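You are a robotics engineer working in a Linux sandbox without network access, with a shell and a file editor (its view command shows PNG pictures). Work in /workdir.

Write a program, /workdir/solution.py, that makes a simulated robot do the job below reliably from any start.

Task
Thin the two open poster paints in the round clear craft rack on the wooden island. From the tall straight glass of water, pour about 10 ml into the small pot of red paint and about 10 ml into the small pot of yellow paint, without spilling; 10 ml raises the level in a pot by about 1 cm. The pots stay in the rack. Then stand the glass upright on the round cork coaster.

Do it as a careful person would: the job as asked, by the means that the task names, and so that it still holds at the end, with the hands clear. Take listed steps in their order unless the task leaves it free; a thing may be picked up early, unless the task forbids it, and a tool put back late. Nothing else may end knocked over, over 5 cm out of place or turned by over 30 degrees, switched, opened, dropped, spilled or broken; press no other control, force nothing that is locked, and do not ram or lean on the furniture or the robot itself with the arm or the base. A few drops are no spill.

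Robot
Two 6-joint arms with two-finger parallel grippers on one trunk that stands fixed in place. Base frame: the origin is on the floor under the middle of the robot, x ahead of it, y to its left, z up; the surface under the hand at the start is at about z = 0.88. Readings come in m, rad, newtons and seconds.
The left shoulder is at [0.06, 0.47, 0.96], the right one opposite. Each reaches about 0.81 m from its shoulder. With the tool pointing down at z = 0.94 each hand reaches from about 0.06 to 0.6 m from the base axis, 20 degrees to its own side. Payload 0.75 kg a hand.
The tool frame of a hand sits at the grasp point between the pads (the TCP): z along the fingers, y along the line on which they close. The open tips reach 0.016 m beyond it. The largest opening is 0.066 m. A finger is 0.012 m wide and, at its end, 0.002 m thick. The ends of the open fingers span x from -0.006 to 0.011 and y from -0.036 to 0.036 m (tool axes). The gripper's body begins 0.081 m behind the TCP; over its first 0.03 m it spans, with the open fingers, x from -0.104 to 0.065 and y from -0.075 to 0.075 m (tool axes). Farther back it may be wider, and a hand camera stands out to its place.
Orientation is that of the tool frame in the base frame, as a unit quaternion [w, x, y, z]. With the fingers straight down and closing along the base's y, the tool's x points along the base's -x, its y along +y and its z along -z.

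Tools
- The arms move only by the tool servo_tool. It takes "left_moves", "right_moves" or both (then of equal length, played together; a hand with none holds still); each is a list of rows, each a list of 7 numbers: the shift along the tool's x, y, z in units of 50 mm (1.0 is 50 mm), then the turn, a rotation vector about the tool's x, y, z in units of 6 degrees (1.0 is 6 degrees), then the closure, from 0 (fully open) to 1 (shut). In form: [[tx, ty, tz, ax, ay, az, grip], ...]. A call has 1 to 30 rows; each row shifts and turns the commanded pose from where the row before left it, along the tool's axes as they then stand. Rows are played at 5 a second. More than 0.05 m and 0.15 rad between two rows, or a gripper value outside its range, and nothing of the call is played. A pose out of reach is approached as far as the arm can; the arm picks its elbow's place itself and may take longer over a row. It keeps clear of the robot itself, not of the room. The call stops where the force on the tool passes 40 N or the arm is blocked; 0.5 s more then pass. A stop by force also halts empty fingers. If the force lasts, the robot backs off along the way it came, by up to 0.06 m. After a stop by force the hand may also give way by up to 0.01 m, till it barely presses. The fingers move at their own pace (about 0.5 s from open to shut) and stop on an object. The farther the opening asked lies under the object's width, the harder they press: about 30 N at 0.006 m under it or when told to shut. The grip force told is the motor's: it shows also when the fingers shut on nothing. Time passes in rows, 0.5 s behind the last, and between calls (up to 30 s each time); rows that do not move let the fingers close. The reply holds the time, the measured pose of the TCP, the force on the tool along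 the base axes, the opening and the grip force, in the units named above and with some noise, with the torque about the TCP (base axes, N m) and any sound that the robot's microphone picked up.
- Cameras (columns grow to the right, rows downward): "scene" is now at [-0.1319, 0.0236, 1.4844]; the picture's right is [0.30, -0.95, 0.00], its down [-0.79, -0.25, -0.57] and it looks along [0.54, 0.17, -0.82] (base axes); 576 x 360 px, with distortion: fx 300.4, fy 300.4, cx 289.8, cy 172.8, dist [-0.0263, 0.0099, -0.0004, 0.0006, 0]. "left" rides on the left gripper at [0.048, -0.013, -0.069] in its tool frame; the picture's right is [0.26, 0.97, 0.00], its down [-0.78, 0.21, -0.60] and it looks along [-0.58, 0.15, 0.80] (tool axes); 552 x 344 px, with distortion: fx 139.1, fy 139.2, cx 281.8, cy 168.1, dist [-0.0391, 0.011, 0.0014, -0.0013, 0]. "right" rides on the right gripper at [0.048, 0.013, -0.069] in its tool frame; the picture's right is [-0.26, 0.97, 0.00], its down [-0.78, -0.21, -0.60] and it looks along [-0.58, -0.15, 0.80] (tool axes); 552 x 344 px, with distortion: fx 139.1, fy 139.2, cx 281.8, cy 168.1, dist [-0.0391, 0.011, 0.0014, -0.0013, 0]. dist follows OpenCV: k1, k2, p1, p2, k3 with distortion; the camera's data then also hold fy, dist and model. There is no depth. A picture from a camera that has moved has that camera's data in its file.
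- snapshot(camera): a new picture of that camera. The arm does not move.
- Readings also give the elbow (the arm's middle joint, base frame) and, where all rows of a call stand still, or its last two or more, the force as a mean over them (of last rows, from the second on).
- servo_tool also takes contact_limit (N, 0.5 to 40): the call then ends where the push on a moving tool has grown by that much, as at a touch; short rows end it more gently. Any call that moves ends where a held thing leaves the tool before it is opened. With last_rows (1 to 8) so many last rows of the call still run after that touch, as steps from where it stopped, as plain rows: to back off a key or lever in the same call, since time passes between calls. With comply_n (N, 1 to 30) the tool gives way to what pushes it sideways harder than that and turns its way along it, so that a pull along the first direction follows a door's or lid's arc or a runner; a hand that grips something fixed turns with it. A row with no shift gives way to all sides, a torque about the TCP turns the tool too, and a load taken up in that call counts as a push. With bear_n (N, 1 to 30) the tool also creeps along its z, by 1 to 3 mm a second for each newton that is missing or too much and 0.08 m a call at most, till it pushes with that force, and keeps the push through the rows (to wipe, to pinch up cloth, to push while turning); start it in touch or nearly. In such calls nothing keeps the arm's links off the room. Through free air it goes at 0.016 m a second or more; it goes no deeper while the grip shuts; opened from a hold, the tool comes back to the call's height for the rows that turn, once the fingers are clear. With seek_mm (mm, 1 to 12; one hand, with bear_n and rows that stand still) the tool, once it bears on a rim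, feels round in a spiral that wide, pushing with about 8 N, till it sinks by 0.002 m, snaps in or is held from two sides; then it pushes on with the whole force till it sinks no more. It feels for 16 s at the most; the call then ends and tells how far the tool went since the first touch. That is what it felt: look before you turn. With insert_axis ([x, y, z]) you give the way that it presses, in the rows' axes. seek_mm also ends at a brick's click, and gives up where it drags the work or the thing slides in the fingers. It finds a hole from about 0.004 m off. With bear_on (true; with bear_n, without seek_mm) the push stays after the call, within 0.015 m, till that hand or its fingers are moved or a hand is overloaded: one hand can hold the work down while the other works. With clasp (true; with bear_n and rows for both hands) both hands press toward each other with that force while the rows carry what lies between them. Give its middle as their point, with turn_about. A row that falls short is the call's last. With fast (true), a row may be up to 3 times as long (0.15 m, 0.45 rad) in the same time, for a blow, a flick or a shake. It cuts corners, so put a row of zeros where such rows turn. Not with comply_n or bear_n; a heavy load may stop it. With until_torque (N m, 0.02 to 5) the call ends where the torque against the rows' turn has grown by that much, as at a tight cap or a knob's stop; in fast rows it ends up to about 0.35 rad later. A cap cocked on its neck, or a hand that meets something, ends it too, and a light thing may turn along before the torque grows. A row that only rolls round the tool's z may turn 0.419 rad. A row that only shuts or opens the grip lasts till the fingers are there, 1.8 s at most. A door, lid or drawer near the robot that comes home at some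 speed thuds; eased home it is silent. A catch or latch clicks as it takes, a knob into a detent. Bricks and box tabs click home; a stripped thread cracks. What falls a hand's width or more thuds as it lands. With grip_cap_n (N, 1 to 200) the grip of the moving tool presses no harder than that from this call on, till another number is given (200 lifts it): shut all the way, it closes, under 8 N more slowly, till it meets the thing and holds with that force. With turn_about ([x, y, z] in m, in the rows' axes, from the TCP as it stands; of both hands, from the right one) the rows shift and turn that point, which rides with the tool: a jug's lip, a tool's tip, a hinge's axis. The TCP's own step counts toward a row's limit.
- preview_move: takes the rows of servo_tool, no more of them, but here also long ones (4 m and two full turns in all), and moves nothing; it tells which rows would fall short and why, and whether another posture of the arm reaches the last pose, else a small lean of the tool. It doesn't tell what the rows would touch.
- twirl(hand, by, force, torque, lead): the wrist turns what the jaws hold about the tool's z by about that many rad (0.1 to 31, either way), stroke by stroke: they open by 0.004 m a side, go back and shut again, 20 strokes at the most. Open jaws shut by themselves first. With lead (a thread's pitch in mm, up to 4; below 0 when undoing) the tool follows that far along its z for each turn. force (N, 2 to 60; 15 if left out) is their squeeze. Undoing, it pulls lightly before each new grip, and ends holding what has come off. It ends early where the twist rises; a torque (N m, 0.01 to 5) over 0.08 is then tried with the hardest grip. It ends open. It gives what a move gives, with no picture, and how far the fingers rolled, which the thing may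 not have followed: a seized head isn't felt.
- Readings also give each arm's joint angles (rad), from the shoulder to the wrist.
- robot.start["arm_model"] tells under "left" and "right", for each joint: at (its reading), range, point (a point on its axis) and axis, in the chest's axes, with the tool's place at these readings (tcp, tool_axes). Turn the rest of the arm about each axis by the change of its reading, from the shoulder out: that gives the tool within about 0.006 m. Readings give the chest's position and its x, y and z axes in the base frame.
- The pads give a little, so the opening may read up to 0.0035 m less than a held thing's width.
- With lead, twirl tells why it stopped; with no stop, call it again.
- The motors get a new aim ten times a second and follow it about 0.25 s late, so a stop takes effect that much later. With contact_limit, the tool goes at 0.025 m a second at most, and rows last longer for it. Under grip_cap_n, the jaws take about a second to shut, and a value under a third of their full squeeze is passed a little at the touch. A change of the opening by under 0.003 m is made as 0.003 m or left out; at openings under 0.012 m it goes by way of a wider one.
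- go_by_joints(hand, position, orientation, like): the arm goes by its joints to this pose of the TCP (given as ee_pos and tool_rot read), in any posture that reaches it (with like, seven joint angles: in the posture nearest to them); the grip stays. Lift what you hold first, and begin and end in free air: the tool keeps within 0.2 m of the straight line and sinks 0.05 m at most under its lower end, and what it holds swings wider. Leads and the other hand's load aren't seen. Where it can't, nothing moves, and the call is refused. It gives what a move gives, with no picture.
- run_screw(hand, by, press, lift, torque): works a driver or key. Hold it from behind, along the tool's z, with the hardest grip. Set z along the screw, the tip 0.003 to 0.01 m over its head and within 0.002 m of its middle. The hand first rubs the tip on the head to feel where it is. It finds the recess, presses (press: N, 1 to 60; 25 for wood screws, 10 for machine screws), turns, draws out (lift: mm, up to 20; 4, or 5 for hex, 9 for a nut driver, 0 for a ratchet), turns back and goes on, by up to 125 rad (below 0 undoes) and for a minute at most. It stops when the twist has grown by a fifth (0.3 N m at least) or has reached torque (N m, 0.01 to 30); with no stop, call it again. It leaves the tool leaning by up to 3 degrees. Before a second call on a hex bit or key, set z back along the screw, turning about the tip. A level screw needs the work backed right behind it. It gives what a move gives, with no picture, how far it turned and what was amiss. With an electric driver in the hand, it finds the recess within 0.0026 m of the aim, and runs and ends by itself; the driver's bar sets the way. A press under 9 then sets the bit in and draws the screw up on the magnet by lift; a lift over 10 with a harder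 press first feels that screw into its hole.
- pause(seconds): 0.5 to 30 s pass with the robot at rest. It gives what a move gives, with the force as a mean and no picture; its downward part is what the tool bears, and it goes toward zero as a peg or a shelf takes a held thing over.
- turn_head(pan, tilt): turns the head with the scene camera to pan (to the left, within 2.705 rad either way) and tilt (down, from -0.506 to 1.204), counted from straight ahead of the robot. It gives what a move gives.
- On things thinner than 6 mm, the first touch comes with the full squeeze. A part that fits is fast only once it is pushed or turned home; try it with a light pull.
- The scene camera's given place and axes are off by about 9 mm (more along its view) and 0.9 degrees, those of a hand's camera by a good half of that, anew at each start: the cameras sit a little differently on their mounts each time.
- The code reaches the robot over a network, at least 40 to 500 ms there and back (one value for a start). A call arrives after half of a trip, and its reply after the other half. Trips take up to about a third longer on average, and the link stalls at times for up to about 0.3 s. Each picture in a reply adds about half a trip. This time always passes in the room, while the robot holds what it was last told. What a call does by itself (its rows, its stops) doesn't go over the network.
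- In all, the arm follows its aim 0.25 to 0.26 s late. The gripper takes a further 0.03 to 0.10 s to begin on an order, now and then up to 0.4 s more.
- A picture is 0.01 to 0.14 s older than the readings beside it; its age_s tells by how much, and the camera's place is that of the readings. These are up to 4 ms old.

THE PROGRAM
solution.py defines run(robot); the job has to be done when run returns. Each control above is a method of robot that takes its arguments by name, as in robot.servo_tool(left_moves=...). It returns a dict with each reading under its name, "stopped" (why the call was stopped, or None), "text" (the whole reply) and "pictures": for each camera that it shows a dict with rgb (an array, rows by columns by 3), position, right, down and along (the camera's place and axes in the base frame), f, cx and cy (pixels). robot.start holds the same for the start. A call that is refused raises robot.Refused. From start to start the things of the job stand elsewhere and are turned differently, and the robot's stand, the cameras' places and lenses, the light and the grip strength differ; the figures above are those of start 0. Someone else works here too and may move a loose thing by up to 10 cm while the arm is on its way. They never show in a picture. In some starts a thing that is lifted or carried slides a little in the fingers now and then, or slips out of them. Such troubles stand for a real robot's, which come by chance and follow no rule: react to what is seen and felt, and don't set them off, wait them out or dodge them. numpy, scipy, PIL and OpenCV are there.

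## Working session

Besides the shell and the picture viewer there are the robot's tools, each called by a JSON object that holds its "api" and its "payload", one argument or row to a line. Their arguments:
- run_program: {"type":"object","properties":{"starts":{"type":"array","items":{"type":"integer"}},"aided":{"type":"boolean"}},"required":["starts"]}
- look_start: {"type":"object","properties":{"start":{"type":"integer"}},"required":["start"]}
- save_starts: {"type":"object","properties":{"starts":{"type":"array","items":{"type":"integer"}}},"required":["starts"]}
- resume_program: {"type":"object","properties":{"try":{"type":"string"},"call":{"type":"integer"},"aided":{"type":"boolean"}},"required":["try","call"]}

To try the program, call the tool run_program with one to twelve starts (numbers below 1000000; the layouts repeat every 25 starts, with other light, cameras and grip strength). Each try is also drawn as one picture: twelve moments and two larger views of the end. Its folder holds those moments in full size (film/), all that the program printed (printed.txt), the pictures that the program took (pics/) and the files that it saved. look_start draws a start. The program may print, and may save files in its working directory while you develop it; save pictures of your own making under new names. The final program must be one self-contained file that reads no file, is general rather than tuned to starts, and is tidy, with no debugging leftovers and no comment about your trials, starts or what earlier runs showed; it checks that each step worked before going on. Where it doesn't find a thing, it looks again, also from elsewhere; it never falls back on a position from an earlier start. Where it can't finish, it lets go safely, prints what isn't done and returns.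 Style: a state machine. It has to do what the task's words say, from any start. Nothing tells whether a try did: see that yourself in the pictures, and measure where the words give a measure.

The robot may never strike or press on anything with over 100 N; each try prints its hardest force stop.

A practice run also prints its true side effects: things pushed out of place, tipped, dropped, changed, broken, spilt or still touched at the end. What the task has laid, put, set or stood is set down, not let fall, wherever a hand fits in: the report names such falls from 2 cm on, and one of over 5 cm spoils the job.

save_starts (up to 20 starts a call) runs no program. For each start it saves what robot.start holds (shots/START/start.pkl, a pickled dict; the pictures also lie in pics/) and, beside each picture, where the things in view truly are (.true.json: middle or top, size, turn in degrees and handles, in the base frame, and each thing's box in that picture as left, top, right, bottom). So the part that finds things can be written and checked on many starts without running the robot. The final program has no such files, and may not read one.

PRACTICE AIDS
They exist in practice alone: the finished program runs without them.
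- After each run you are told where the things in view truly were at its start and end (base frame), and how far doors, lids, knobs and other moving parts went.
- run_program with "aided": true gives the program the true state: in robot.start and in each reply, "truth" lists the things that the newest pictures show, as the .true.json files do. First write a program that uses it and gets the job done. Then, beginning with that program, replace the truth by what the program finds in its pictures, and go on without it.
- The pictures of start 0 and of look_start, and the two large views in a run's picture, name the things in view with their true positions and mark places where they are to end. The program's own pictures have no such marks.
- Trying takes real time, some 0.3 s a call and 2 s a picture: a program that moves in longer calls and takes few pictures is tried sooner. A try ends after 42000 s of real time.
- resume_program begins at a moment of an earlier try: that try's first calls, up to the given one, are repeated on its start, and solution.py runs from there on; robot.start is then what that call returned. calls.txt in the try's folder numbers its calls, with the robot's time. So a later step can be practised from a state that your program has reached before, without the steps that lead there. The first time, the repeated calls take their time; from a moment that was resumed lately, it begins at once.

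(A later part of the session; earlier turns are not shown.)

View /workdir/dev/s.png

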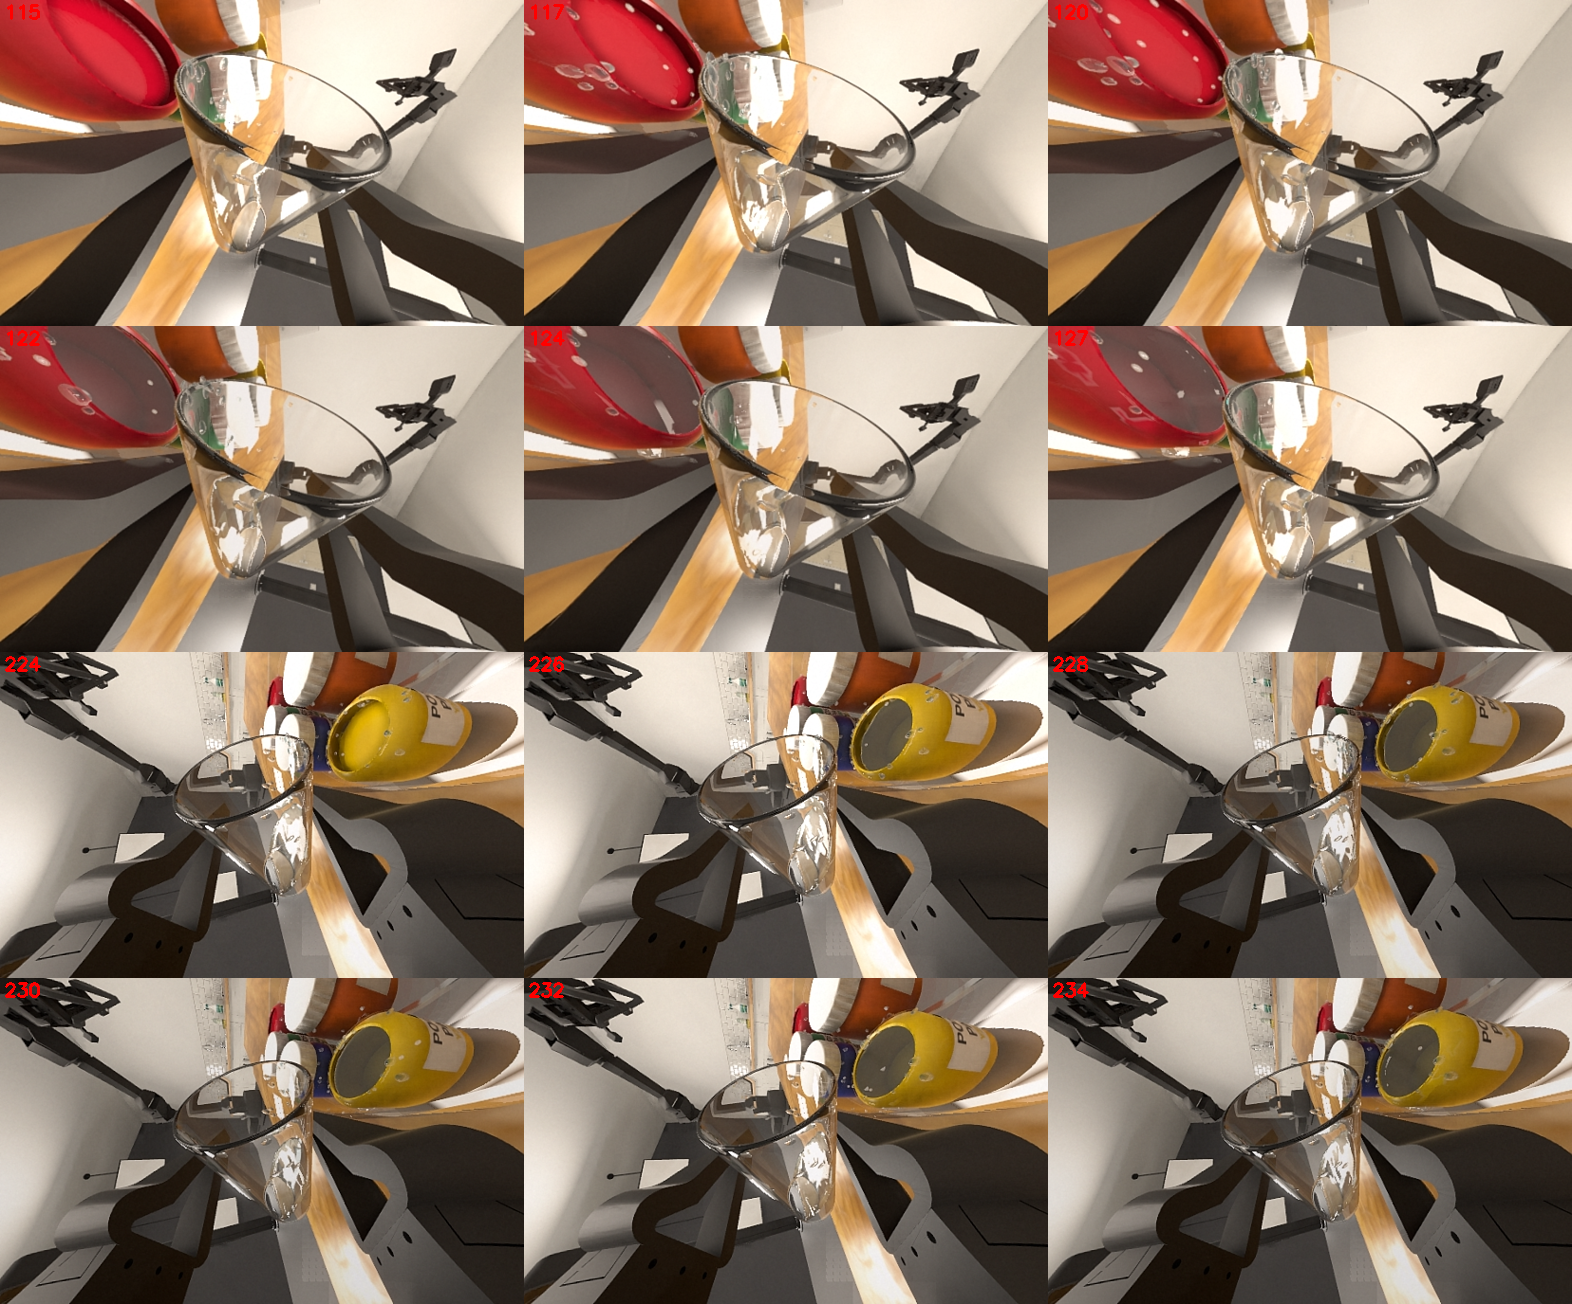

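```bash
cd /workdir; cp solution.py dev/solution_040.py; for s in 236 238; do echo == $s; awk '{printf "%s:%s%s ", $1, $2, substr($4,1,2)}' runs/040_start$s/calls.txt; echo; done; printf 'def run(robot):\n    robot.pause(seconds=1)\n' > solution.py
```

```text
== 236
1:2.9se 2:4.9se 3:6.2tu 4:6.5sn 5:14.1se 6:18.2se 7:18.4sn 8:22.7se 9:23.0sn 10:27.2se 11:27.5sn 12:30.4se 13:30.6sn 14:33.0se 15:33.3sn 16:36.5se 17:36.8sn 18:41.2se 19:41.6sn 20:43.9se 21:44.2sn 22:48.0se 23:48.3sn 24:53.6se 25:55.2se 26:55.5sn 27:56.2sn 28:60.0se 29:61.6se 30:63.1se 31:64.5se 32:65.9se 33:67.3se 34:68.8se 35:69.8se 36:71.7se 37:72.0sn 38:73.8se 39:74.0sn 40:75.9se 41:76.2sn 42:78.0se 43:78.3sn 44:80.0se 45:80.3sn 46:84.4se 47:84.7sn 48:87.8se 49:92.0se 50:96.2se 51:97.5tu 52:97.8sn 53:105.4se 54:111.6se 55:112.0sn 56:116.9se 57:118.5se 58:118.8sn 59:122.4se 60:122.7sn 61:125.3se 62:125.6sn 63:127.7se 64:128.0sn 65:130.4se 66:130.7sn 67:133.7se 68:134.0sn 69:138.0se 70:138.3sn 71:140.7se 72:141.0sn 73:145.6se 74:145.9sn 75:152.2se 76:154.6se 77:154.9sn 78:159.6se 79:159.9sn 80:162.6se 81:162.9sn 82:164.9se 83:165.2sn 84:167.1se 85:167.4sn 86:168.9se 87:170.3se 88:170.6sn 89:172.8se 90:173.0sn 91:175.6se 92:175.9sn 93:178.7se 94:179.0sn 95:182.1se 96:182.4sn 97:185.8se 98:186.1sn 99:189.6se 100:189.9sn 101:192.0se 102:194.0se 103:196.8se 104:201.8se 105:206.6se 106:206.9sn 107:207.6sn 108:211.0se 109:212.4se 110:214.0se 111:215.4se 112:216.8se 113:218.2se 114:219.6se 115:221.2se 116:222.7se 117:223.7se 118:225.3se 119:225.6sn 120:227.4se 121:227.7sn 122:229.5se 123:229.8sn 124:231.6se 125:231.9sn 126:233.7se 127:234.0sn 128:237.9se 129:238.2sn 130:241.3se 131:246.1se 132:250.9se 133:255.7se 134:257.0tu 135:257.4sn 136:262.5se 137:266.2se 138:266.5sn 139:270.9se 140:271.2sn 141:275.2se 142:275.5sn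 143:278.2se 144:278.5sn 145:280.7se 146:281.0sn 147:283.3se 148:283.6sn 149:286.7se 150:287.0sn 151:291.2se 152:291.4sn 153:293.6se 154:294.0sn 155:297.9se 156:298.2sn 157:304.2se 158:304.5sn 159:309.1se 160:309.4sn 161:312.2se 162:312.5sn 163:314.4se 164:314.7sn 165:316.6se 166:318.0se 167:318.3sn 168:319.9se 169:321.3se 170:321.6sn 171:323.9se 172:324.2sn 173:326.9se 174:327.1sn 175:330.0se 176:330.3sn 177:333.3se 178:333.6sn 179:337.2se 180:337.6sn 181:341.0se 182:341.3sn 183:344.7se 184:345.0sn 185:348.5se 186:348.8sn 187:352.2se 188:352.5sn 189:354.6se 190:356.6se 191:359.5se 192:366.3se 193:370.9se 194:374.9se 195:375.2sn 196:378.2se 197:378.5sn 198:379.2sn 199:381.4se 200:382.8se 201:384.5se 202:385.9se 203:387.3se 204:388.7se 205:390.1se 206:391.1se 207:391.4sn 208:393.4se 209:393.7sn 210:395.5se 211:395.8sn 212:397.6se 213:397.9sn 214:399.7se 215:399.9sn 216:401.7se 217:401.9sn 218:405.9se 219:406.1sn 220:409.2se 221:414.6se 222:420.1se 
== 238
1:4.4se 2:10.1se 3:11.4tu 4:11.6sn 5:20.2se 6:20.4sn 7:24.3se 8:24.5sn 9:27.7se 10:27.8sn 11:30.4se 12:30.5sn 13:32.8se 14:32.9sn 15:35.9se 16:36.1sn 17:39.8se 18:40.0sn 19:42.0se 20:42.2sn 21:45.8se 22:46.0sn 23:49.4se 24:49.5sn 25:50.0sn 26:53.6se 27:54.9se 28:56.6se 29:57.9se 30:59.1se 31:60.4se 32:61.7se 33:62.5se 34:64.2se 35:64.4sn 36:66.0se 37:66.2sn 38:67.8se 39:68.0sn 40:69.6se 41:69.7sn 42:71.3se 43:71.5sn 44:75.4se 45:75.6sn 46:78.3se 47:82.4se 48:86.5se 49:87.6tu 50:87.8sn 51:95.1se 52:101.2se 53:101.4sn 54:106.0se 55:107.5se 56:107.7sn 57:111.4se 58:111.6sn 59:114.6se 60:114.8sn 61:117.6se 62:117.7sn 63:121.6se 64:121.7sn 65:128.9se 66:129.1sn 67:131.3se 68:131.5sn 69:135.1se 70:135.3sn 71:141.6se 72:145.3se 73:145.4sn 74:150.5se 75:150.7sn 76:153.3se 77:153.4sn 78:155.1se 79:155.3sn 80:157.0se 81:157.2sn 82:158.5se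 83:159.8se 84:160.0sn 85:162.0se 86:162.1sn 87:164.6se 88:164.8sn 89:167.4se 90:167.6sn 91:170.4se 92:170.5sn 93:173.8se 94:173.9sn 95:177.2se 96:177.4sn 97:180.9se 98:181.1sn 99:184.6se 100:184.7sn 101:188.2se 102:188.4sn 103:190.2se 104:192.1se 105:194.6se 106:200.1se 107:203.0se 108:203.2sn 109:203.7sn 110:210.0se 111:211.2se 112:212.7se 113:214.0se 114:215.3se 115:216.6se 116:217.9se 117:219.2se 118:220.5se 119:221.3se 120:222.8se 121:223.0sn 122:224.6se 123:224.8sn 124:226.5se 125:226.6sn 126:228.2se 127:228.4sn 128:229.9se 129:230.1sn 130:233.9se 131:234.0sn 132:237.7se 133:242.7se 134:247.6se 135:252.5se 136:253.7tu 137:253.8sn 138:258.5se 139:261.9se 140:262.1sn 141:266.0se 142:266.1sn 143:269.1se 144:269.3sn 145:271.9se 146:272.1sn 147:274.3se 148:274.4sn 149:277.0se 150:277.2sn 151:281.2se 152:281.3sn 153:283.3se 154:283.4sn 155:287.1se 156:287.2sn 157:292.4se 158:294.4se 159:294.6sn 160:298.8se 161:298.9sn 162:301.8se 163:301.9sn 164:303.9se 165:304.0sn 166:305.7se 167:307.0se 168:307.1sn 169:308.9se 170:310.2se 171:310.4sn 172:312.1se 173:312.3sn 174:313.6se 175:314.9se 176:315.2sn 177:317.2se 178:317.4sn 179:319.9se 180:320.0sn 181:322.7se 182:322.9sn 183:324.5se 184:325.8se 185:326.7se 186:329.2se 187:329.4sn 188:332.6se 189:332.8sn 190:336.1se 191:336.2sn 192:339.4se 193:339.6sn 194:342.9se 195:343.1sn 196:346.3se 197:346.5sn 198:349.7se 199:349.8sn 200:351.6se 201:353.5se 202:356.4se 203:362.1se 204:366.6se 205:366.8sn 206:371.0se 207:371.1sn 208:371.6sn 209:373.6se 210:375.3se 211:376.6se 212:377.9se 213:379.1se 214:380.4se 215:381.7se 216:382.6se 217:382.8sn 218:384.6se 219:384.7sn 220:386.3se 221:386.4sn 222:388.0se 223:388.1sn 224:389.7se 225:389.9sn 226:391.4se 227:391.8sn 228:395.5se 229:395.7sn 230:398.4se 231:403.6se 232:408.9se 
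```

```bash
cd /workdir; cat solution.py | head -20; ls; ls dev | head -100; wc -l dev/src/*.py dev/pour_wet.txt
```

```text
def run(robot):
    robot.pause(seconds=1)
dev
pics
runs
shots
solution.py
start0
an14.py
an14b.py
b1.py
b2.py
b3.py
band.py
band2.py
baretest.py
before_wrap.py
build.py
co1.py
co2.py
co3.py
co4.py
coframes.pkl
contact.py
corks.pkl
cotest.py
crop.py
ctest.py
ctest2.py
ctest3.py
ctest4.py
cyc.py
dk.py
dsim.py
dsim2.py
dsim3.py
dsim4.py
dsim5.py
dsim6.py
dsim7.py
dump.py
e1.py
e10.py
e11.py
e12.py
e13.py
e16.py
e16b.py
e16c.py
e16d.py
e2.py
e3.py
e4.py
e5.py
e6.py
e7.py
e8.py
e9.py
edge.py
em.pkl
em.py
em2.pkl
em2.py
emv.py
emv2.py
ev.py
explore.py
far.py
farx.py
fin.py
fing.py
fing2.py
fitg.py
fitp.py
force.py
force2.py
fov.py
fr14.pkl
fr14b.pkl
g2.py
gdbg.py
gfalse.py
gfit.py
gl1.py
gl2.py
gl3.py
glare.py
gs
gs.py
gset.py
gsheet.py
gtest.py
gtune.py
gv.py
gv2.py
gw.py
hook.py
hover.pkl
hs.py
hv.py
last.py
lastframes.pkl
layouts.py
ld.py
lib.py
lib0.py
lib1.py
lint.py
  105 dev/src/10_base.py
   70 dev/src/20_kin.py
  190 dev/src/30_vision.py
  298 dev/src/32_close.py
  269 dev/src/40_plan.py
  106 dev/src/45_dose.py
  137 dev/src/50_arm.py
  586 dev/src/60_job.py
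   37 dev/pour_wet.txt
 1798 total
```

```bash
cd /workdir/dev; cat src/10_base.py src/50_arm.py src/45_dose.py pour_wet.txt
```

```text
"""Thins the red and the yellow poster paint from the glass of water, then stands the glass on its coaster.

The glass is held just under its rim with the hand's camera above it. That camera then sees
the rim, the pot's mouth and the level in the pot in one picture, and the pour is steered by it.
Lengths are in metres and angles in radians unless a name or a comment says otherwise.
"""
from collections import Counter, namedtuple
from copy import copy

import cv2
import numpy as np
from scipy.ndimage import map_coordinates
from scipy.optimize import least_squares
from scipy.spatial.transform import Rotation

DEG = np.pi / 180
UP = np.array([0.0, 0.0, 1.0])

# Sizes of the things of the job.
TABLE = 0.88
GLASS_RADIUS, GLASS_HEIGHT, RIM_RADIUS = 0.031, 0.15, 0.030
WATER_RADIUS, WATER_UNDER_RIM = 0.028, (0.086, 0.122)
COASTER_RADIUS, COASTER_TOP = 0.05, TABLE + 0.006
POT_RADIUS, POT_SHOULDER, POT_NECK, POT_MOUTH, POT_BORE = 0.0205, 0.0043, 0.0138, 0.0153, 0.018
POT_TOP = TABLE + 0.064
LID_TOP, LOOSE_LID_TOP, TALL_THINGS_TOP = TABLE + 0.077, TABLE + 0.014, TABLE + 0.32
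TRUNK_FRONT, TRUNK_TOP = 0.15, TABLE + 0.015

# The rack, in its own axes with the origin on its pivot: a low front with the pots, a tall back.
RACK_RADIUS, RACK_FRONT_TOP, RACK_DIVIDER = 0.138, TABLE + 0.06, -0.038
RACK_WALL_TOP, RACK_CONTENTS_TOP = TABLE + 0.125, TABLE + 0.2
RACK_YELLOW = np.array([-0.077, -0.080, 0.0])
RACK_LIDS = np.array([[-0.101, -0.037, 0.0], [-0.108, 0.010, 0.0], [-0.060, -0.020, 0.0]])


class Trouble(Exception):
    """A step did not work."""


# ---------------------------------------------------------------- geometry

def norm(v):
    return np.linalg.norm(v, axis=-1)


def unit(v):
    v = np.asarray(v, float)
    return v / np.maximum(norm(v), 1e-12)[..., None]


def across(v, axis):
    """The part of v at right angles to a unit axis."""
    return v - (v * axis).sum(-1, keepdims=True) * axis


def angle_between(a, b):
    return np.arccos(np.clip((a * b).sum(-1), -1, 1))


def turn(vector):
    return Rotation.from_rotvec(vector).as_matrix()


def turn_vector(matrix):
    return Rotation.from_matrix(matrix).as_rotvec()


def turn_onto(a, b):
    """The smallest turn that takes unit vector a to unit vector b."""
    return turn(unit(np.cross(a, b)) * angle_between(a, b))


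def about(axis, angle):
    """Turns about a coordinate axis (0, 1 or 2), for any array of angles."""
    angle = np.asarray(angle, float)
    i, j = (axis + 1) % 3, (axis + 2) % 3
    m = np.zeros(angle.shape + (3, 3))
    m[..., axis, axis] = 1
    m[..., i, i] = m[..., j, j] = np.cos(angle)
    m[..., j, i] = np.sin(angle)
    m[..., i, j] = -np.sin(angle)
    return m


def heading(angle):
    return about(2, angle)[..., 0]


def at_height(point, z):
    return np.array([point[0], point[1], z])


def grid(*axes):
    """All combinations of the values on the axes, one a row."""
    return np.stack(np.meshgrid(*axes, indexing="ij"), -1).reshape(-1, len(axes))


def circle(centre, axis, radius, count):
    """Points on a circle, and the tangents there."""
    e1 = unit(np.cross(axis, [0.1, 1.0, 0.2]))
    e2 = np.cross(axis, e1)
    t = np.linspace(0, 2 * np.pi, count, endpoint=False)[:, None]
    return centre + radius * (np.cos(t) * e1 + np.sin(t) * e2), np.cos(t) * e2 - np.sin(t) * e1


# ---------------------------------------------------------------- moving an arm

TOUCH_FORCE = 6.5  # Newtons upward: more than the joints' friction alone makes of the reading.


class Arm:
    """One arm with its camera.

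    The joints are soft and stick: each stays anywhere in a band round its aim and is dragged
    along by the band's edge. Aims are set off by these bands, and the readings correct them.
    """

    def __init__(self, robot, hand):
        self.robot, self.hand = robot, hand
        self.grip, self.drift = 0.0, np.zeros(6)
        self.read(robot.start)
        self.aim = self.q
        seen = View(robot.start["pictures"][hand])
        self.mount = View(seen.picture, (seen.place - self.place) @ self.axes, seen.axes @ self.axes)
        self.fingers, self.calibrated = None, False

    def read(self, reply):
        self.q = np.delete(np.array(reply[self.hand + "_joint angles"], float), 2)
        self.place, self.axes = forward(self.hand, self.q)[:2]
        self.gap = reply[self.hand + "_finger_gap"]
        self.borne = reply[self.hand + "_ft_force"][2] > TOUCH_FORCE

    def band(self, q):
        """Middle and half width of each joint's band. The shoulder's grow with its load."""
        elbow, tool = outreach(q)
        middle, half = np.zeros(q.shape) + self.drift, np.zeros(q.shape) + [0.0035, 0.007, 0.0065, 0.004, 0.004, 0.005]
        middle[..., 1] += 0.04 * elbow + (0.022 + 0.018 * self.grip) * tool - 0.009
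        half[..., 1] += 0.017 * elbow + (0.014 + 0.005 * self.grip) * tool
        return middle, half

    def solve(self, place, axes):
        """The posture for a tool pose that is nearest to the present one."""
        postures = [inverse(self.hand, place, axes, flip)[0] for flip in (1, -1)]
        postures = [self.q + (q - self.q + np.pi) % (2 * np.pi) - np.pi for q in postures]
        return min(postures, key=lambda q: np.abs(q - self.q).sum())

    def play(self, aims):
        """Sends up to 30 aims as rows of the servo tool."""
        before = self.q
        places, axes = forward(self.hand, np.vstack([self.aim, aims]))[:2]
        shifts = np.einsum("nji,nj->ni", axes[:-1], np.diff(places, axis=0))
        turns = turn_vector(np.swapaxes(axes[:-1], 1, 2) @ axes[1:])
        rows = np.column_stack([shifts / 0.05, turns / (6 * DEG), np.full(len(aims), self.grip)])
        reply = self.robot.servo_tool(**{self.hand + "_moves": rows.tolist()})
        self.read(reply)
        self.aim = self.solve(places[-1], axes[-1])
        note("play", self.hand, len(aims), self.q, (self.q - self.aim) * 1e3, self.gap, reply["stopped"])
        if reply["stopped"]:
            self.aim, self.drift = self.q, np.zeros(6)
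            raise Trouble(f"the {self.hand} arm was stopped: {reply['stopped']}")
        middle, half = self.band(self.q)
        place, axes = forward(self.hand, self.aim + middle)[:2]
        astray = norm(self.place - place) > 0.06 or norm(turn_vector(self.axes.T @ axes)) > 0.2
        if astray or "out of reach" in reply["text"]:
            self.aim = self.q - middle
            raise Trouble(f"the {self.hand} arm fell short of its aim")
        if not self.borne:
            off, moved = self.q - self.aim - middle, np.sign(self.q - before) * (np.abs(self.q - before) > 0.0025)
            unexplained = np.where(moved, off + moved * half, off - np.clip(off, -half, half))
            self.drift = np.clip(self.drift + unexplained, -0.06, 0.06)

    def follow(self, posture_at, pace):
        """Moves along a path given as a function of 0..1, starting and ending gently. Pace 1 is a brisk move.

        Joints that are to move first take up their play.
        """
        q = posture_at(np.linspace(0, 1, 21))
        if ((q[-1] < JOINT_LOW + 0.03) | (q[-1] > JOINT_HIGH - 0.03)).any():
            raise Trouble(f"the {self.hand} arm would run into a joint's stop")
        places, axes = forward(self.hand, q)[:2]
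        need = max(norm(np.diff(places, axis=0)).max() / 0.03, np.abs(np.diff(q, axis=0)).max() / 0.13,
                   norm(turn_vector(np.swapaxes(axes[:-1], 1, 2) @ axes[1:])).max() / 0.11) * 20 * 1.5 / pace
        pieces = int(need // 27) + 1
        s = np.linspace(0, 1, max(3, int(np.ceil(need / pieces))) + 1)[1:]
        for piece in range(pieces):
            path = posture_at((piece + s * s * (3 - 2 * s)) / pieces)
            (middle, half), way = self.band(path), path[-1] - self.q
            aims = np.where(np.abs(way) > 0.002, path - middle + np.sign(way) * half,
                            path - self.q + self.aim - middle + self.band(self.q)[0])
            first = min(int(norm(np.diff(forward(self.hand, np.stack([self.aim, aims[0]]))[0], axis=0))[0] / 0.03), 3)
            self.play(np.vstack([np.linspace(self.aim, aims[0], first + 2)[1:-1], aims]))

    def travel(self, route, pace=1.0):
        """Goes through postures on straight lines in joint space."""
        for goal in route:
            start = self.q
            self.follow(lambda s: start + np.outer(s, goal - start), pace)
            if np.abs(self.q - goal).max() > 0.4:
                raise Trouble(f"the {self.hand} wrist took another posture than planned")

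    def glide(self, place, axes, pace=0.3):
        """Moves the tool to a pose on a straight line."""
        start, start_axes, rotation = self.place, self.axes, turn_vector(self.axes.T @ axes)
        self.follow(lambda shares: np.array([self.solve(start + s * (place - start), start_axes @ turn(s * rotation))
                                             for s in shares]), pace)

    def settle(self, place, axes, tries=3, pace=0.3):
        """Glides to a pose and corrects what the joints leave over."""
        for _ in range(tries):
            if norm(self.place - place) < 0.0015 and norm(turn_vector(self.axes.T @ axes)) < 0.015:
                break
            self.glide(place, axes, pace)

    def aimed_axes(self):
        """The tool's axes as they would be if the last joint stood at its aim."""
        return forward(self.hand, np.r_[self.q[:5], self.aim[5]])[1]

    def roll(self, angles):
        """Turns the last joint alone through angles, one for each row, counted from its aim."""
        self.play(self.aim + np.outer(angles, [0, 0, 0, 0, 0, SIDE[self.hand]]))

    def relax(self):
        """Sets the aims to the middle of their bands, so that the joints do not creep."""
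        self.play(np.r_[(self.q - self.band(self.q)[0])[:5], self.aim[5]][None])

    def set_grip(self, closure):
        self.grip = closure
        self.play(np.tile(self.aim, (4, 1)))

    def in_tool(self, view):
        return View(view.picture, self.mount.place, self.mount.axes)

    def look(self):
        """A new picture of the hand's camera. The first one, with open fingers, corrects the camera's mount."""
        picture = self.robot.snapshot(camera=self.hand)["pictures"][self.hand]
        if not self.calibrated:
            self.mount, self.calibrated = fit_mount(View(picture, self.mount.place, self.mount.axes)), True
            self.fingers = finger_mask(self.mount)
            note("mount", self.hand, self.mount.place * 1e3)
        return View(picture, self.place + self.axes @ self.mount.place, self.mount.axes @ self.axes.T, self.fingers)


# ---------------------------------------------------------------- dosing, in millilitres and millimetres

DOSE, MOST_DOSE, ENOUGH, ENOUGH_UNSEEN, TOO_MUCH = 10.0, 11.0, 8.8, 8.0, 13.5
LEAST_PORTION, MOST_PORTION = 1.2, 3.0
ML_PER_MM, TILT_PER_ML = 1.05, 0.14 * DEG
REST_TILT, LAST_PEAK = 66.5 * DEG, 86 * DEG
STEP_WHEN_DRY, STEP_WHEN_HIDDEN = 1.8 * DEG, 0.6 * DEG
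GUESSES = 8000


def bell(x, width):
    return np.exp(-0.5 * (x / width) ** 2) / (2.5 * width)


def edge_fit(depth, room, spread, lost_at):
    """How well a reading of the dark band's end fits a liquid that stands `room` under the mouth.

    Once the pot's neck hides the liquid's edge a false one shows, and from a room of `lost_at` on none at all.
    """
    lost = np.interp(room, [lost_at - 1, lost_at + 1], [0.85, 0.005])
    if depth is None:
        return lost
    true, false = bell(1e3 * depth - room, spread), bell(1e3 * depth - np.maximum(room + 1.5, 4.4), 1.4)
    return (1 - lost) * (true + np.interp(room, [2.5, 5.5], [0.95, 0.05]) * (false - true)) + 0.003


class Dose:
    """How much water a pot has got, and how far to tip the glass for the next portion.

    A trickle scatters in drops, so the water goes in short gushes: the glass is tipped to a peak
    and straight back. A gush grows with how far the peak lies beyond the tilt at which the glass
    begins to run. That tilt is unknown, and the pot's neck hides the last third of the rise, so
    many guesses are carried along and those that fit the pictures are kept (a particle filter).
    """

    def __init__(self, dry):
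        self.dry, self.peak, self.rng = dry, 70.5 * DEG, np.random.default_rng(0)
        self.span = 2.7 * DEG * np.exp(self.noise(0.3))
        self.onset = (78 + self.noise(3.2)) * DEG - self.span
        self.shade_gone_at = 11.9 + self.noise(0.7)
        self.amounts, self.level = np.zeros(GUESSES), dry

    def noise(self, width):
        return width * self.rng.normal(size=GUESSES)

    def given(self):
        return self.amounts.mean()

    def enough(self):
        """A level that has risen out of sight is near the brim, so less is risked then."""
        return self.given() > (ENOUGH if self.level.depth else ENOUGH_UNSEEN)

    def right(self):
        return self.enough() and self.given() < TOO_MUCH

    def over(self):
        return self.enough() or self.peak > LAST_PEAK

    def portions(self, peak):
        """What a peak gives, by each of the guesses and with the scatter from one gush to the next."""
        beyond = np.maximum(peak + self.noise(0.3 * DEG) - self.onset - TILT_PER_ML * self.amounts, 0)
        return 2.3 * (beyond / self.span) ** 1.8 * np.exp(self.noise(0.2))

    def unsettle(self, angle):
        """The glass has been moved, so its tilt is known less well than before."""
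        self.onset = self.onset + self.noise(angle)

    def read(self, level):
        """Keeps the guesses that fit a reading.

        Clouded water hides the wall up to the level. Clear water looks lighter than the bare paint
        did, a thin layer of it reads too high, and the wall shows through it and pales only by degrees.
        """
        amounts, dry, self.level = self.amounts, self.dry, level
        room = 1e3 * dry.depth - amounts / ML_PER_MM
        bent = np.interp(amounts, [0, 0.3, 5], [0, -0.35, 0.3])
        seen_through = (0.07 + 0.9 * dry.shade) * np.clip((self.shade_gone_at - amounts) / 7, 0, 1)
        clear = edge_fit(level.depth, room + bent, np.where(amounts < 0.1, 0.3, 0.6), -1.0)
        clear = clear * (bell(level.shade - seen_through, 0.035 + 0.07 * seen_through) + 0.05)
        clouded = edge_fit(level.depth, room - 0.2, 0.5, 2.5)
        clouded = clouded * (bell(level.shade - 0.075 * np.maximum(room - 3, 0), 0.04) + 0.05)
        clearness = np.interp(level.surface - dry.surface + 2 * level.unevenness, [0.12, 0.22], [0.01, 0.99])
        fit = clouded + clearness * (clear - clouded)
        kept = self.rng.choice(GUESSES, GUESSES, p=fit / fit.sum())
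        self.span, self.onset, self.shade_gone_at, self.amounts = (
            guesses[kept] for guesses in (self.span, self.onset, self.shade_gone_at, amounts))

    def next_peak(self):
        """The greatest tilt that is unlikely to overfill the pot. Each gush loses a few drops, so none is made tiny."""
        wanted = min(DOSE - self.given(), MOST_PORTION)
        highest = self.peak + np.interp(self.given(), [0.5, 6], [STEP_WHEN_DRY, STEP_WHEN_HIDDEN])
        for peak in np.arange(highest, REST_TILT + DEG, -0.1 * DEG):
            portions = self.portions(peak)
            safe = np.percentile(self.amounts + portions, 95) < MOST_DOSE
            if portions.mean() < (wanted if safe else LEAST_PORTION):
                break
        return peak

    def tip(self, peak):
        """Counts the gush of a peak, and returns the tilts that make it, one for each row."""
        self.peak = peak
        self.unsettle(np.where(self.rng.random(GUESSES) < 0.04, 1.2, 0.2) * DEG)
        self.amounts = self.amounts + self.portions(peak)
        return np.r_[np.arange(peak, REST_TILT, -2.1 * DEG)[::-1], np.arange(peak, REST_TILT, -6 * DEG), REST_TILT]


    def read_level(self):
        """With the glass rolled back, reads how much water the pot has got and decides whether it needs more."""
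        colour, hold = self.to_thin[0], self.hold
        dose = self.doses.get(colour)
        view = self.past_glass(self.check_hold())
        if not slid(hold, self.hold):
            self.hold = hold
        elif dose:
            dose.unsettle(DEG)
        self.mouth, _, seen = fit_pot(view, colour, self.mouth, self.pot_up)
        note("gauge", self.mouth * 1e3, self.pot_up[:2] / DEG, seen)
        level = read_wall(view, self.mouth, self.pot_up)
        if seen < POT_KEPT or level is None or dose is None and (level.depth or 0) < 0.007:
            raise Trouble(f"the level in the {colour} pot does not show")
        if level.dazzling:
            self.dazzling_sights.append(unit(self.mouth - view.place))
            raise Trouble(f"a lamp's reflection hides the level in the {colour} pot")
        dose = self.doses.setdefault(colour, Dose(level))
        dose.read(level)
        note("cycle", colour, dose.peak / DEG, (level.depth or 0) * 1e3, dose.amounts.std(), level.shade, dose.given(), dose.onset.mean() / DEG, tilt_of(self.hold, self.arm.axes, self.pot_up) / DEG, self.lip_miss(self.mouth) * 1e3)
        if dose.over():
            self.rise()
            return self.choose
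        return self.pour

    def pour(self):
        """Tips one portion into the pot, first bringing the lip back over it if the arm sagged or the glass slid."""
        arm, colour = self.arm, self.to_thin[0]
        dose, miss = self.doses[colour], self.lip_miss(self.mouth)
        if norm(miss) > 0.01 or not fit_to_pour(self.hold):
            raise Trouble(f"the lip is no longer over the {colour} pot")
        if norm(miss[:2]) > 0.003 or not -0.003 < miss[2] < 0.004:
            arm.settle(arm.place - miss, arm.axes, tries=2)
            arm.relax()
            dose.unsettle(0.3 * DEG)
        arm.roll(roll_for(self.hold, arm.aimed_axes(), dose.tip(dose.next_peak()), self.pot_up))
        return self.read_level
```

```bash
cd /workdir/dev; cat src/60_job.py | head -330
```

```text
# ---------------------------------------------------------------- the job

HEAD_POSES = ((-0.05, 0.85), (-0.4, 0.75), (0.3, 0.9), (-0.15, 0.6), (-0.2, 1.1))

# Least scores for a thing to count as seen, and as kept in sight where it is known to be.
GLASS_SEEN, GLASS_KEPT, OUTLINE_SEEN, OUTLINE_KEPT = 0.62, 0.42, 0.42, 0.3
COASTER_SEEN, CORK_CLEAR, CORK_SEEN, CORK_KEPT = 0.62, 0.52, 0.38, 0.28
POT_SEEN, POT_KEPT = 0.3, 0.2

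MOST_AIMS, MOST_TROUBLES, MOST_STEPS = 3, 18, 200


class Job:
    """The state machine. Each state is a method that returns the next state, or None at the end.

    survey -> choose -> take -> choose -> aim -> read_level <-> pour, the same for the
    second pot, then choose -> set_on_coaster -> finish

    Where one arm does not reach both the glass and the next place, or the glass has slid in the
    fingers, stand_aside or put_back sets it on the table to be taken anew. Trouble in a state leads to recover.
    """

    def __init__(self, robot):
        self.robot = robot
        self.arms = {hand: Arm(robot, hand) for hand in SIDE}
        self.mishaps = (Trouble, robot.Refused, ValueError, IndexError)
        self.world = self.bare = self.home = self.stance = self.table_offset = None
        self.arm, self.hold, self.up = None, None, UP
        self.to_thin, self.pourers, self.doses = ["red", "yellow"], {}, {}
        self.way, self.mouth, self.pot_up = None, None, UP
        self.tried, self.dazzling_sights, self.setbacks = [], [], Counter()
        self.stale = self.doubtful = self.on_coaster = False
        self.troubles, self.relayed = 0, False

    def run(self):
        state, steps = self.survey, 0
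        while state is not None:
            steps += 1
            if (steps > MOST_STEPS or self.troubles > MOST_TROUBLES) and state != self.finish:
                state = self.give_up
            note("STATE", state.__name__)
            try:
                state = state()
            except self.mishaps as trouble:
                print(f"{state.__name__}: {trouble}")
                note("TROUBLE", str(trouble), "" if isinstance(trouble, Trouble) else __import__("traceback").format_exc())
                self.troubles += 1
                state = self.recover

    # ------------------------------------------------------------ states

    def survey(self):
        """With the arms out of the way, finds the rack, the glass and the coaster with the head's camera."""
        for arm in self.arms.values():
            if self.hold is not None and arm is self.arm:
                self.hold_aside()
            else:
                self.park(arm)
        world, former = None, self.world
        for pan, tilt in HEAD_POSES:
            self.robot.turn_head(pan=pan, tilt=tilt)
            view = View(self.robot.snapshot(camera="scene")["pictures"]["scene"])
            rack = None if world else find_rack(view)
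            if rack:
                world, self.bare = World(*rack), bare_spots(view)
            if world and world.glass is None and self.hold is None:
                foot, score = find_glass(view, world.pivot)
                note("glass", foot, score)
                known = former and former.glass is not None and norm(foot + former.offset - former.glass) < 0.06
                world.glass = foot if score > (GLASS_KEPT if known else GLASS_SEEN) else None
            if world and world.coaster is None:
                spot, score = find_coaster(view, world.pivot)
                note("coaster from head", spot, score)
                world.coaster = spot if score > COASTER_SEEN else None
            found = world and (world.glass is not None or self.hold is not None)
            if found and world.coaster is not None:
                break
        if not found:
            self.troubles += 4
            raise Trouble("the rack or the standing glass was not found")
        if former:
            world.shift(former.offset)
            world.coaster = former.coaster if world.coaster is None else world.coaster
        self.world, self.stale = world, False
        return self.choose

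    def choose(self):
        """Decides which arm does what next."""
        dose = self.doses.get(self.to_thin[0]) if self.to_thin else None
        if dose and dose.over():
            print(f"The {self.to_thin.pop(0)} paint has got about {dose.given():.1f} ml.")
            self.tried = []
        hand = self.pourer(self.to_thin[0]) if self.to_thin else "right"
        if self.hold is None:
            self.arm = self.arms[hand]
            if self.stance_score(hand, self.world.glass) < (0.0 if self.relayed else 0.014):
                self.arm = max(self.arms.values(), key=lambda arm: self.stance_score(arm.hand, self.world.glass))
                self.setbacks[hand] += self.relayed
            return self.take
        if self.arm.hand != hand or not self.hold_serves():
            return self.stand_aside
        return self.aim if self.to_thin else self.set_on_coaster

    def take(self):
        """Takes the glass under its rim and lifts it."""
        arm, world = self.arm, self.world
        if arm.grip:
            arm.set_grip(0.0)
        rim, axis = self.sight_glass(self.taking_stance())
        stance = self.taking_stance()
        self.go(arm, stance.before)
        rim, axis = self.standing_glass(arm.look(), rim, axis, 0.04)
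        for distance, looks in ((0.045, 1), (0.03, 4), (0.018, 1), (0.0, 1)):
            for _ in range(looks):
                axes = turn_onto(UP, axis) @ standing_pose(USUAL_HOLD, world.glass, stance.azimuth)[1]
                place = stand_off(rim - axes @ USUAL_HOLD.rim, stance.azimuth, distance)
                arm.settle(place, axes, tries=1 if distance else 2, pace=0.2)
                rim, axis = self.standing_glass(arm.look(), rim, axis, 0.025 if distance > 0.04 else 0.018)
                note("aside", (rim - GRIP_UNDER_RIM * axis - arm.place) @ arm.axes * 1e3)
                if abs((rim - GRIP_UNDER_RIM * axis - arm.place) @ arm.axes[:, 1]) < 0.0013:
                    break
        if norm(rim - arm.place - arm.axes @ USUAL_HOLD.rim) > 0.01:
            raise Trouble("the glass is not between the fingers")
        world.shift((rim - GLASS_HEIGHT * UP - world.glass) * UP)
        self.home, self.table_offset, world.glass = world.glass - world.offset, world.offset, None
        self.hold, self.up = Hold((rim - arm.place) @ arm.axes, axis @ arm.axes), axis
        self.on_coaster, self.stance, self.tried = False, stance, []
        arm.set_grip(1.0)
        self.check_hold()
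        self.up = arm.axes @ self.hold.axis
        for rise in (0.025, LIFT - 0.025):
            arm.glide(arm.place + rise * UP, arm.axes)
            self.check_hold()
            if not self.hold_serves():
                return self.put_back
        self.relayed = False
        return self.choose

    def put_back(self):
        """Lowers a glass that has slid in the fingers as it was lifted straight back to where it stood."""
        print("The glass slid in the fingers and is put back.")
        self.troubles += 1
        self.lower(self.home + self.world.offset, self.stance)
        self.let_go(self.stance)
        return self.choose

    def aim(self):
        """Brings the glass, tilted short of pouring, to the pot, correcting by the pot's picture on the way down."""
        arm, colour = self.arm, self.to_thin[0]
        way = self.pouring_way(colour)
        if way is None or len(self.tried) >= MOST_AIMS:
            print(f"aim: the {arm.hand} hand's grip does not serve for the {colour} pot")
            self.troubles += 2
            self.setbacks[arm.hand, colour] += 1
            del self.pourers[colour]
            return self.stand_aside
        self.tried.append(way)
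        self.go(arm, way.hover)
        mouth, up = self.sight_pot(colour), UP
        if not fit_to_pour(self.hold):
            return self.choose
        self.world.shift(mouth - self.world.pots[colour])
        way = self.pouring_way(colour, near=way)
        for above in (0.06, 0.025, 0.008, 0.0, 0.0, 0.0, 0.0):
            hold = self.hold
            place, axes = pouring_pose(hold, mouth, way.azimuth, way.spin, way.height, up)
            arm.settle(raised(arm.hand, hold, place, axes, above), tilted(hold, axes, READY_TILT, up),
                       tries=1 if above else 2)
            view = self.check_hold()
            if slid(hold, self.hold):
                raise Trouble("the glass slid in the fingers")
            if arm.borne:
                note("borne", way.height)
                way = way._replace(height=way.height + 0.008)
            mouth, axis, seen = fit_pot(self.past_glass(view), colour, mouth, up, 0.015 if above > 0.05 else 0.008)
            note("pot", colour, mouth * 1e3, axis[:2] / DEG, seen)
            if seen < (POT_KEPT if colour in self.doses else POT_SEEN):
                raise Trouble(f"the {colour} pot was lost from sight")
            up = unit(up + 0.4 * (axis - up))
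            self.way, self.mouth, self.pot_up = way, mouth, up
            miss = self.lip_miss(mouth)
            note("miss", miss * 1e3)
            if above == 0 and norm(miss[:2]) < 0.002 and -0.002 < miss[2] < 0.004 and not arm.borne:
                break
        if norm(miss[:2]) > 0.004 or not -0.003 < miss[2] < 0.007 or arm.borne:
            raise Trouble(f"the lip could not be brought over the {colour} pot")
        if colour in self.doses:
            self.doses[colour].unsettle(1.5 * DEG)
        arm.relax()
        arm.roll(np.array([0.4, 0.8, 1.0]) * roll_for(self.hold, arm.aimed_axes(), REST_TILT, up))
        return self.read_level

POUR_STATE

    def stand_aside(self):
        """Stands the glass on the table, for the arm that is needed next to take it."""
        taker = self.pourer(self.to_thin[0]) if self.to_thin else "right"
        self.set_on_table(taker)
        self.relayed = True
        return self.choose if taker == self.arm.hand else self.survey

    def set_on_coaster(self):
        """Stands the glass on the middle of the coaster."""
        arm, world = self.arm, self.world
        if world.coaster is None:
            self.stale = True
            raise Trouble("the coaster was not found")
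        former = self.back_to_table()
        stance = self.setting_stance(world.coaster)
        self.go(arm, stance.above, former)
        expected, world.coaster = world.coaster, self.sight_coaster()
        if norm(world.coaster - expected) > 0.04:
            return self.set_on_coaster
        arm.settle(*self.upright_pose(world.coaster + 0.05 * UP, stance.azimuth), tries=1)
        self.follow_coaster(0.03)
        for last in (False, False, True):
            foot = self.lower(world.coaster, stance)
            world.coaster = at_height(world.coaster, foot[2])
            self.follow_coaster(0.025)
            note("touch", (world.coaster - foot) * 1e3)
            if last or norm(world.coaster - foot) < 0.008:
                break
            arm.glide(arm.place + 0.03 * UP, arm.axes)
        spot, score = find_coaster_below(self.let_go(stance), world.glass, 0.06)
        note("placed", (spot - world.glass) * 1e3, score)
        if score < CORK_SEEN or norm(spot - world.glass) > 0.016:
            raise Trouble("the glass does not stand on the coaster's middle")
        self.on_coaster = True
        return self.finish

    def recover(self):
        """Backs away from whatever went wrong and starts again from a fresh look."""
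        self.back_away()
        if self.hold is None:
            return self.survey
        self.check_hold()
        return self.survey if self.stale else self.choose

    def give_up(self):
        """Stands the glass on the table, if it is still held."""
        for _ in range(3):
            try:
                self.back_away()
                if self.hold is not None:
                    self.set_on_table(self.arm.hand)
                break
            except self.mishaps as trouble:
                print(f"give_up: {trouble}")
        return self.finish

    def finish(self):
        """Takes the hands away and tells what is not done."""
        for arm in self.arms.values():
            try:
                if self.hold is None or arm is not self.arm:
                    self.park(arm)
            except self.mishaps as trouble:
                print(f"finish: {trouble}")
        undone = [f"the {colour} paint has not got about 10 ml" for colour in ("red", "yellow")
                  if colour not in self.doses or not self.doses[colour].right()]
        undone += [] if self.on_coaster else ["the glass is not on the coaster"]
        print("Not done: " + "; ".join(undone) if undone else "Both paints are thinned; the glass is on the coaster.")

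    # ------------------------------------------------------------ choices

    def hold_serves(self):
        return (fit_to_pour if self.to_thin else fit_to_carry)(self.hold)

    def pourer(self, colour):
        """The hand for a pot: the right one, which also reaches the coaster, unless the left does far better."""
        if colour not in self.pourers:
            scores = {hand: max((way.score for way in plan_pours(self.world, hand, USUAL_HOLD, colour)), default=-1)
                      for hand in SIDE}
            note("pourer", colour, scores)
            if max(scores.values()) == -1:
                self.stale = True
                raise Trouble(f"neither arm reaches the {colour} pot")
            left_holds = self.hold is not None and self.arm.hand == "left"
            scores["right"] += 0.003 if left_holds else 0.004
            self.pourers[colour] = max(SIDE, key=lambda hand: scores[hand] - 0.003 * self.setbacks[hand, colour])
        return self.pourers[colour]

    def stance_score(self, hand, foot, hold=USUAL_HOLD):
        return max((way.score for way in plan_stances(self.world, hand, hold, foot)), default=-1)

    def taking_stance(self):
        """The stance for taking the glass that leaves the wrist wound the right way for the pours to come."""
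        arm = self.arm
        pours = [plan_pours(self.world, arm.hand, USUAL_HOLD, colour) for colour in self.to_thin
                 if self.pourer(colour) == arm.hand]

        def worth(stance):
            total = stance.score - 0.001 * effort(arm.q, stance.before)
            for ways in pours:
                total += max((way.score - 0.002 * effort(stance.above, way.hover) for way in ways[:40]
                              if same_winding(stance.above, way.hover)), default=-0.03)
            return total

        stances = plan_stances(self.world, arm.hand, USUAL_HOLD, self.world.glass)
        if not stances:
            raise Trouble("the glass cannot be reached")
        note("stance", max(stances, key=worth))
        return max(stances, key=worth)

    def bare_place(self, taker):
        """A place on the table where the glass can be set down and then be taken by the hand `taker`.

        It lies near where the glass stood, well in from the table's edge and, since each arm has
        errors of its own, well within the other arm's reach: the more so if that arm has missed it before.
        """
        arm, world = self.arm, self.world
        home, spots = self.home + world.offset, self.bare + world.offset
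        inland = spots[:, 0].min(initial=home[0] + 0.03) + 0.035
        clear = (spots[:, 0] < world.pivot[0] + 0.03) & (spots[:, 1] < world.pivot[1])
        clear &= (norm((spots - world.pivot)[:, :2]) > RACK_RADIUS + 0.065) & (norm(spots - shoulder(taker)) < 0.71)
        if world.coaster is not None:
            clear &= norm((spots - world.coaster)[:, :2]) > COASTER_RADIUS + 0.06

        def worth(spot):
            outward = unit(across(spot - shoulder(taker), UP)) * (1 + self.setbacks[taker])
            short = sum(self.stance_score(taker, spot + more * outward) < 0.01 for more in (0.012, 0.024, 0.036))
            return (min(self.stance_score(arm.hand, spot, self.hold), self.stance_score(taker, spot))
                    - 0.005 * short * (taker != arm.hand) - 0.2 * max(inland - spot[0], 0) - 0.01 * norm(spot - home))

        spot = max([home, *spots[clear][::clear.sum() // 70 + 1]], key=worth)
        note("relay", spot, worth(spot), clear.sum())
        if worth(spot) < -0.025:
            self.stale = True
            raise Trouble("no bare place on the table can be reached")
        return spot
```

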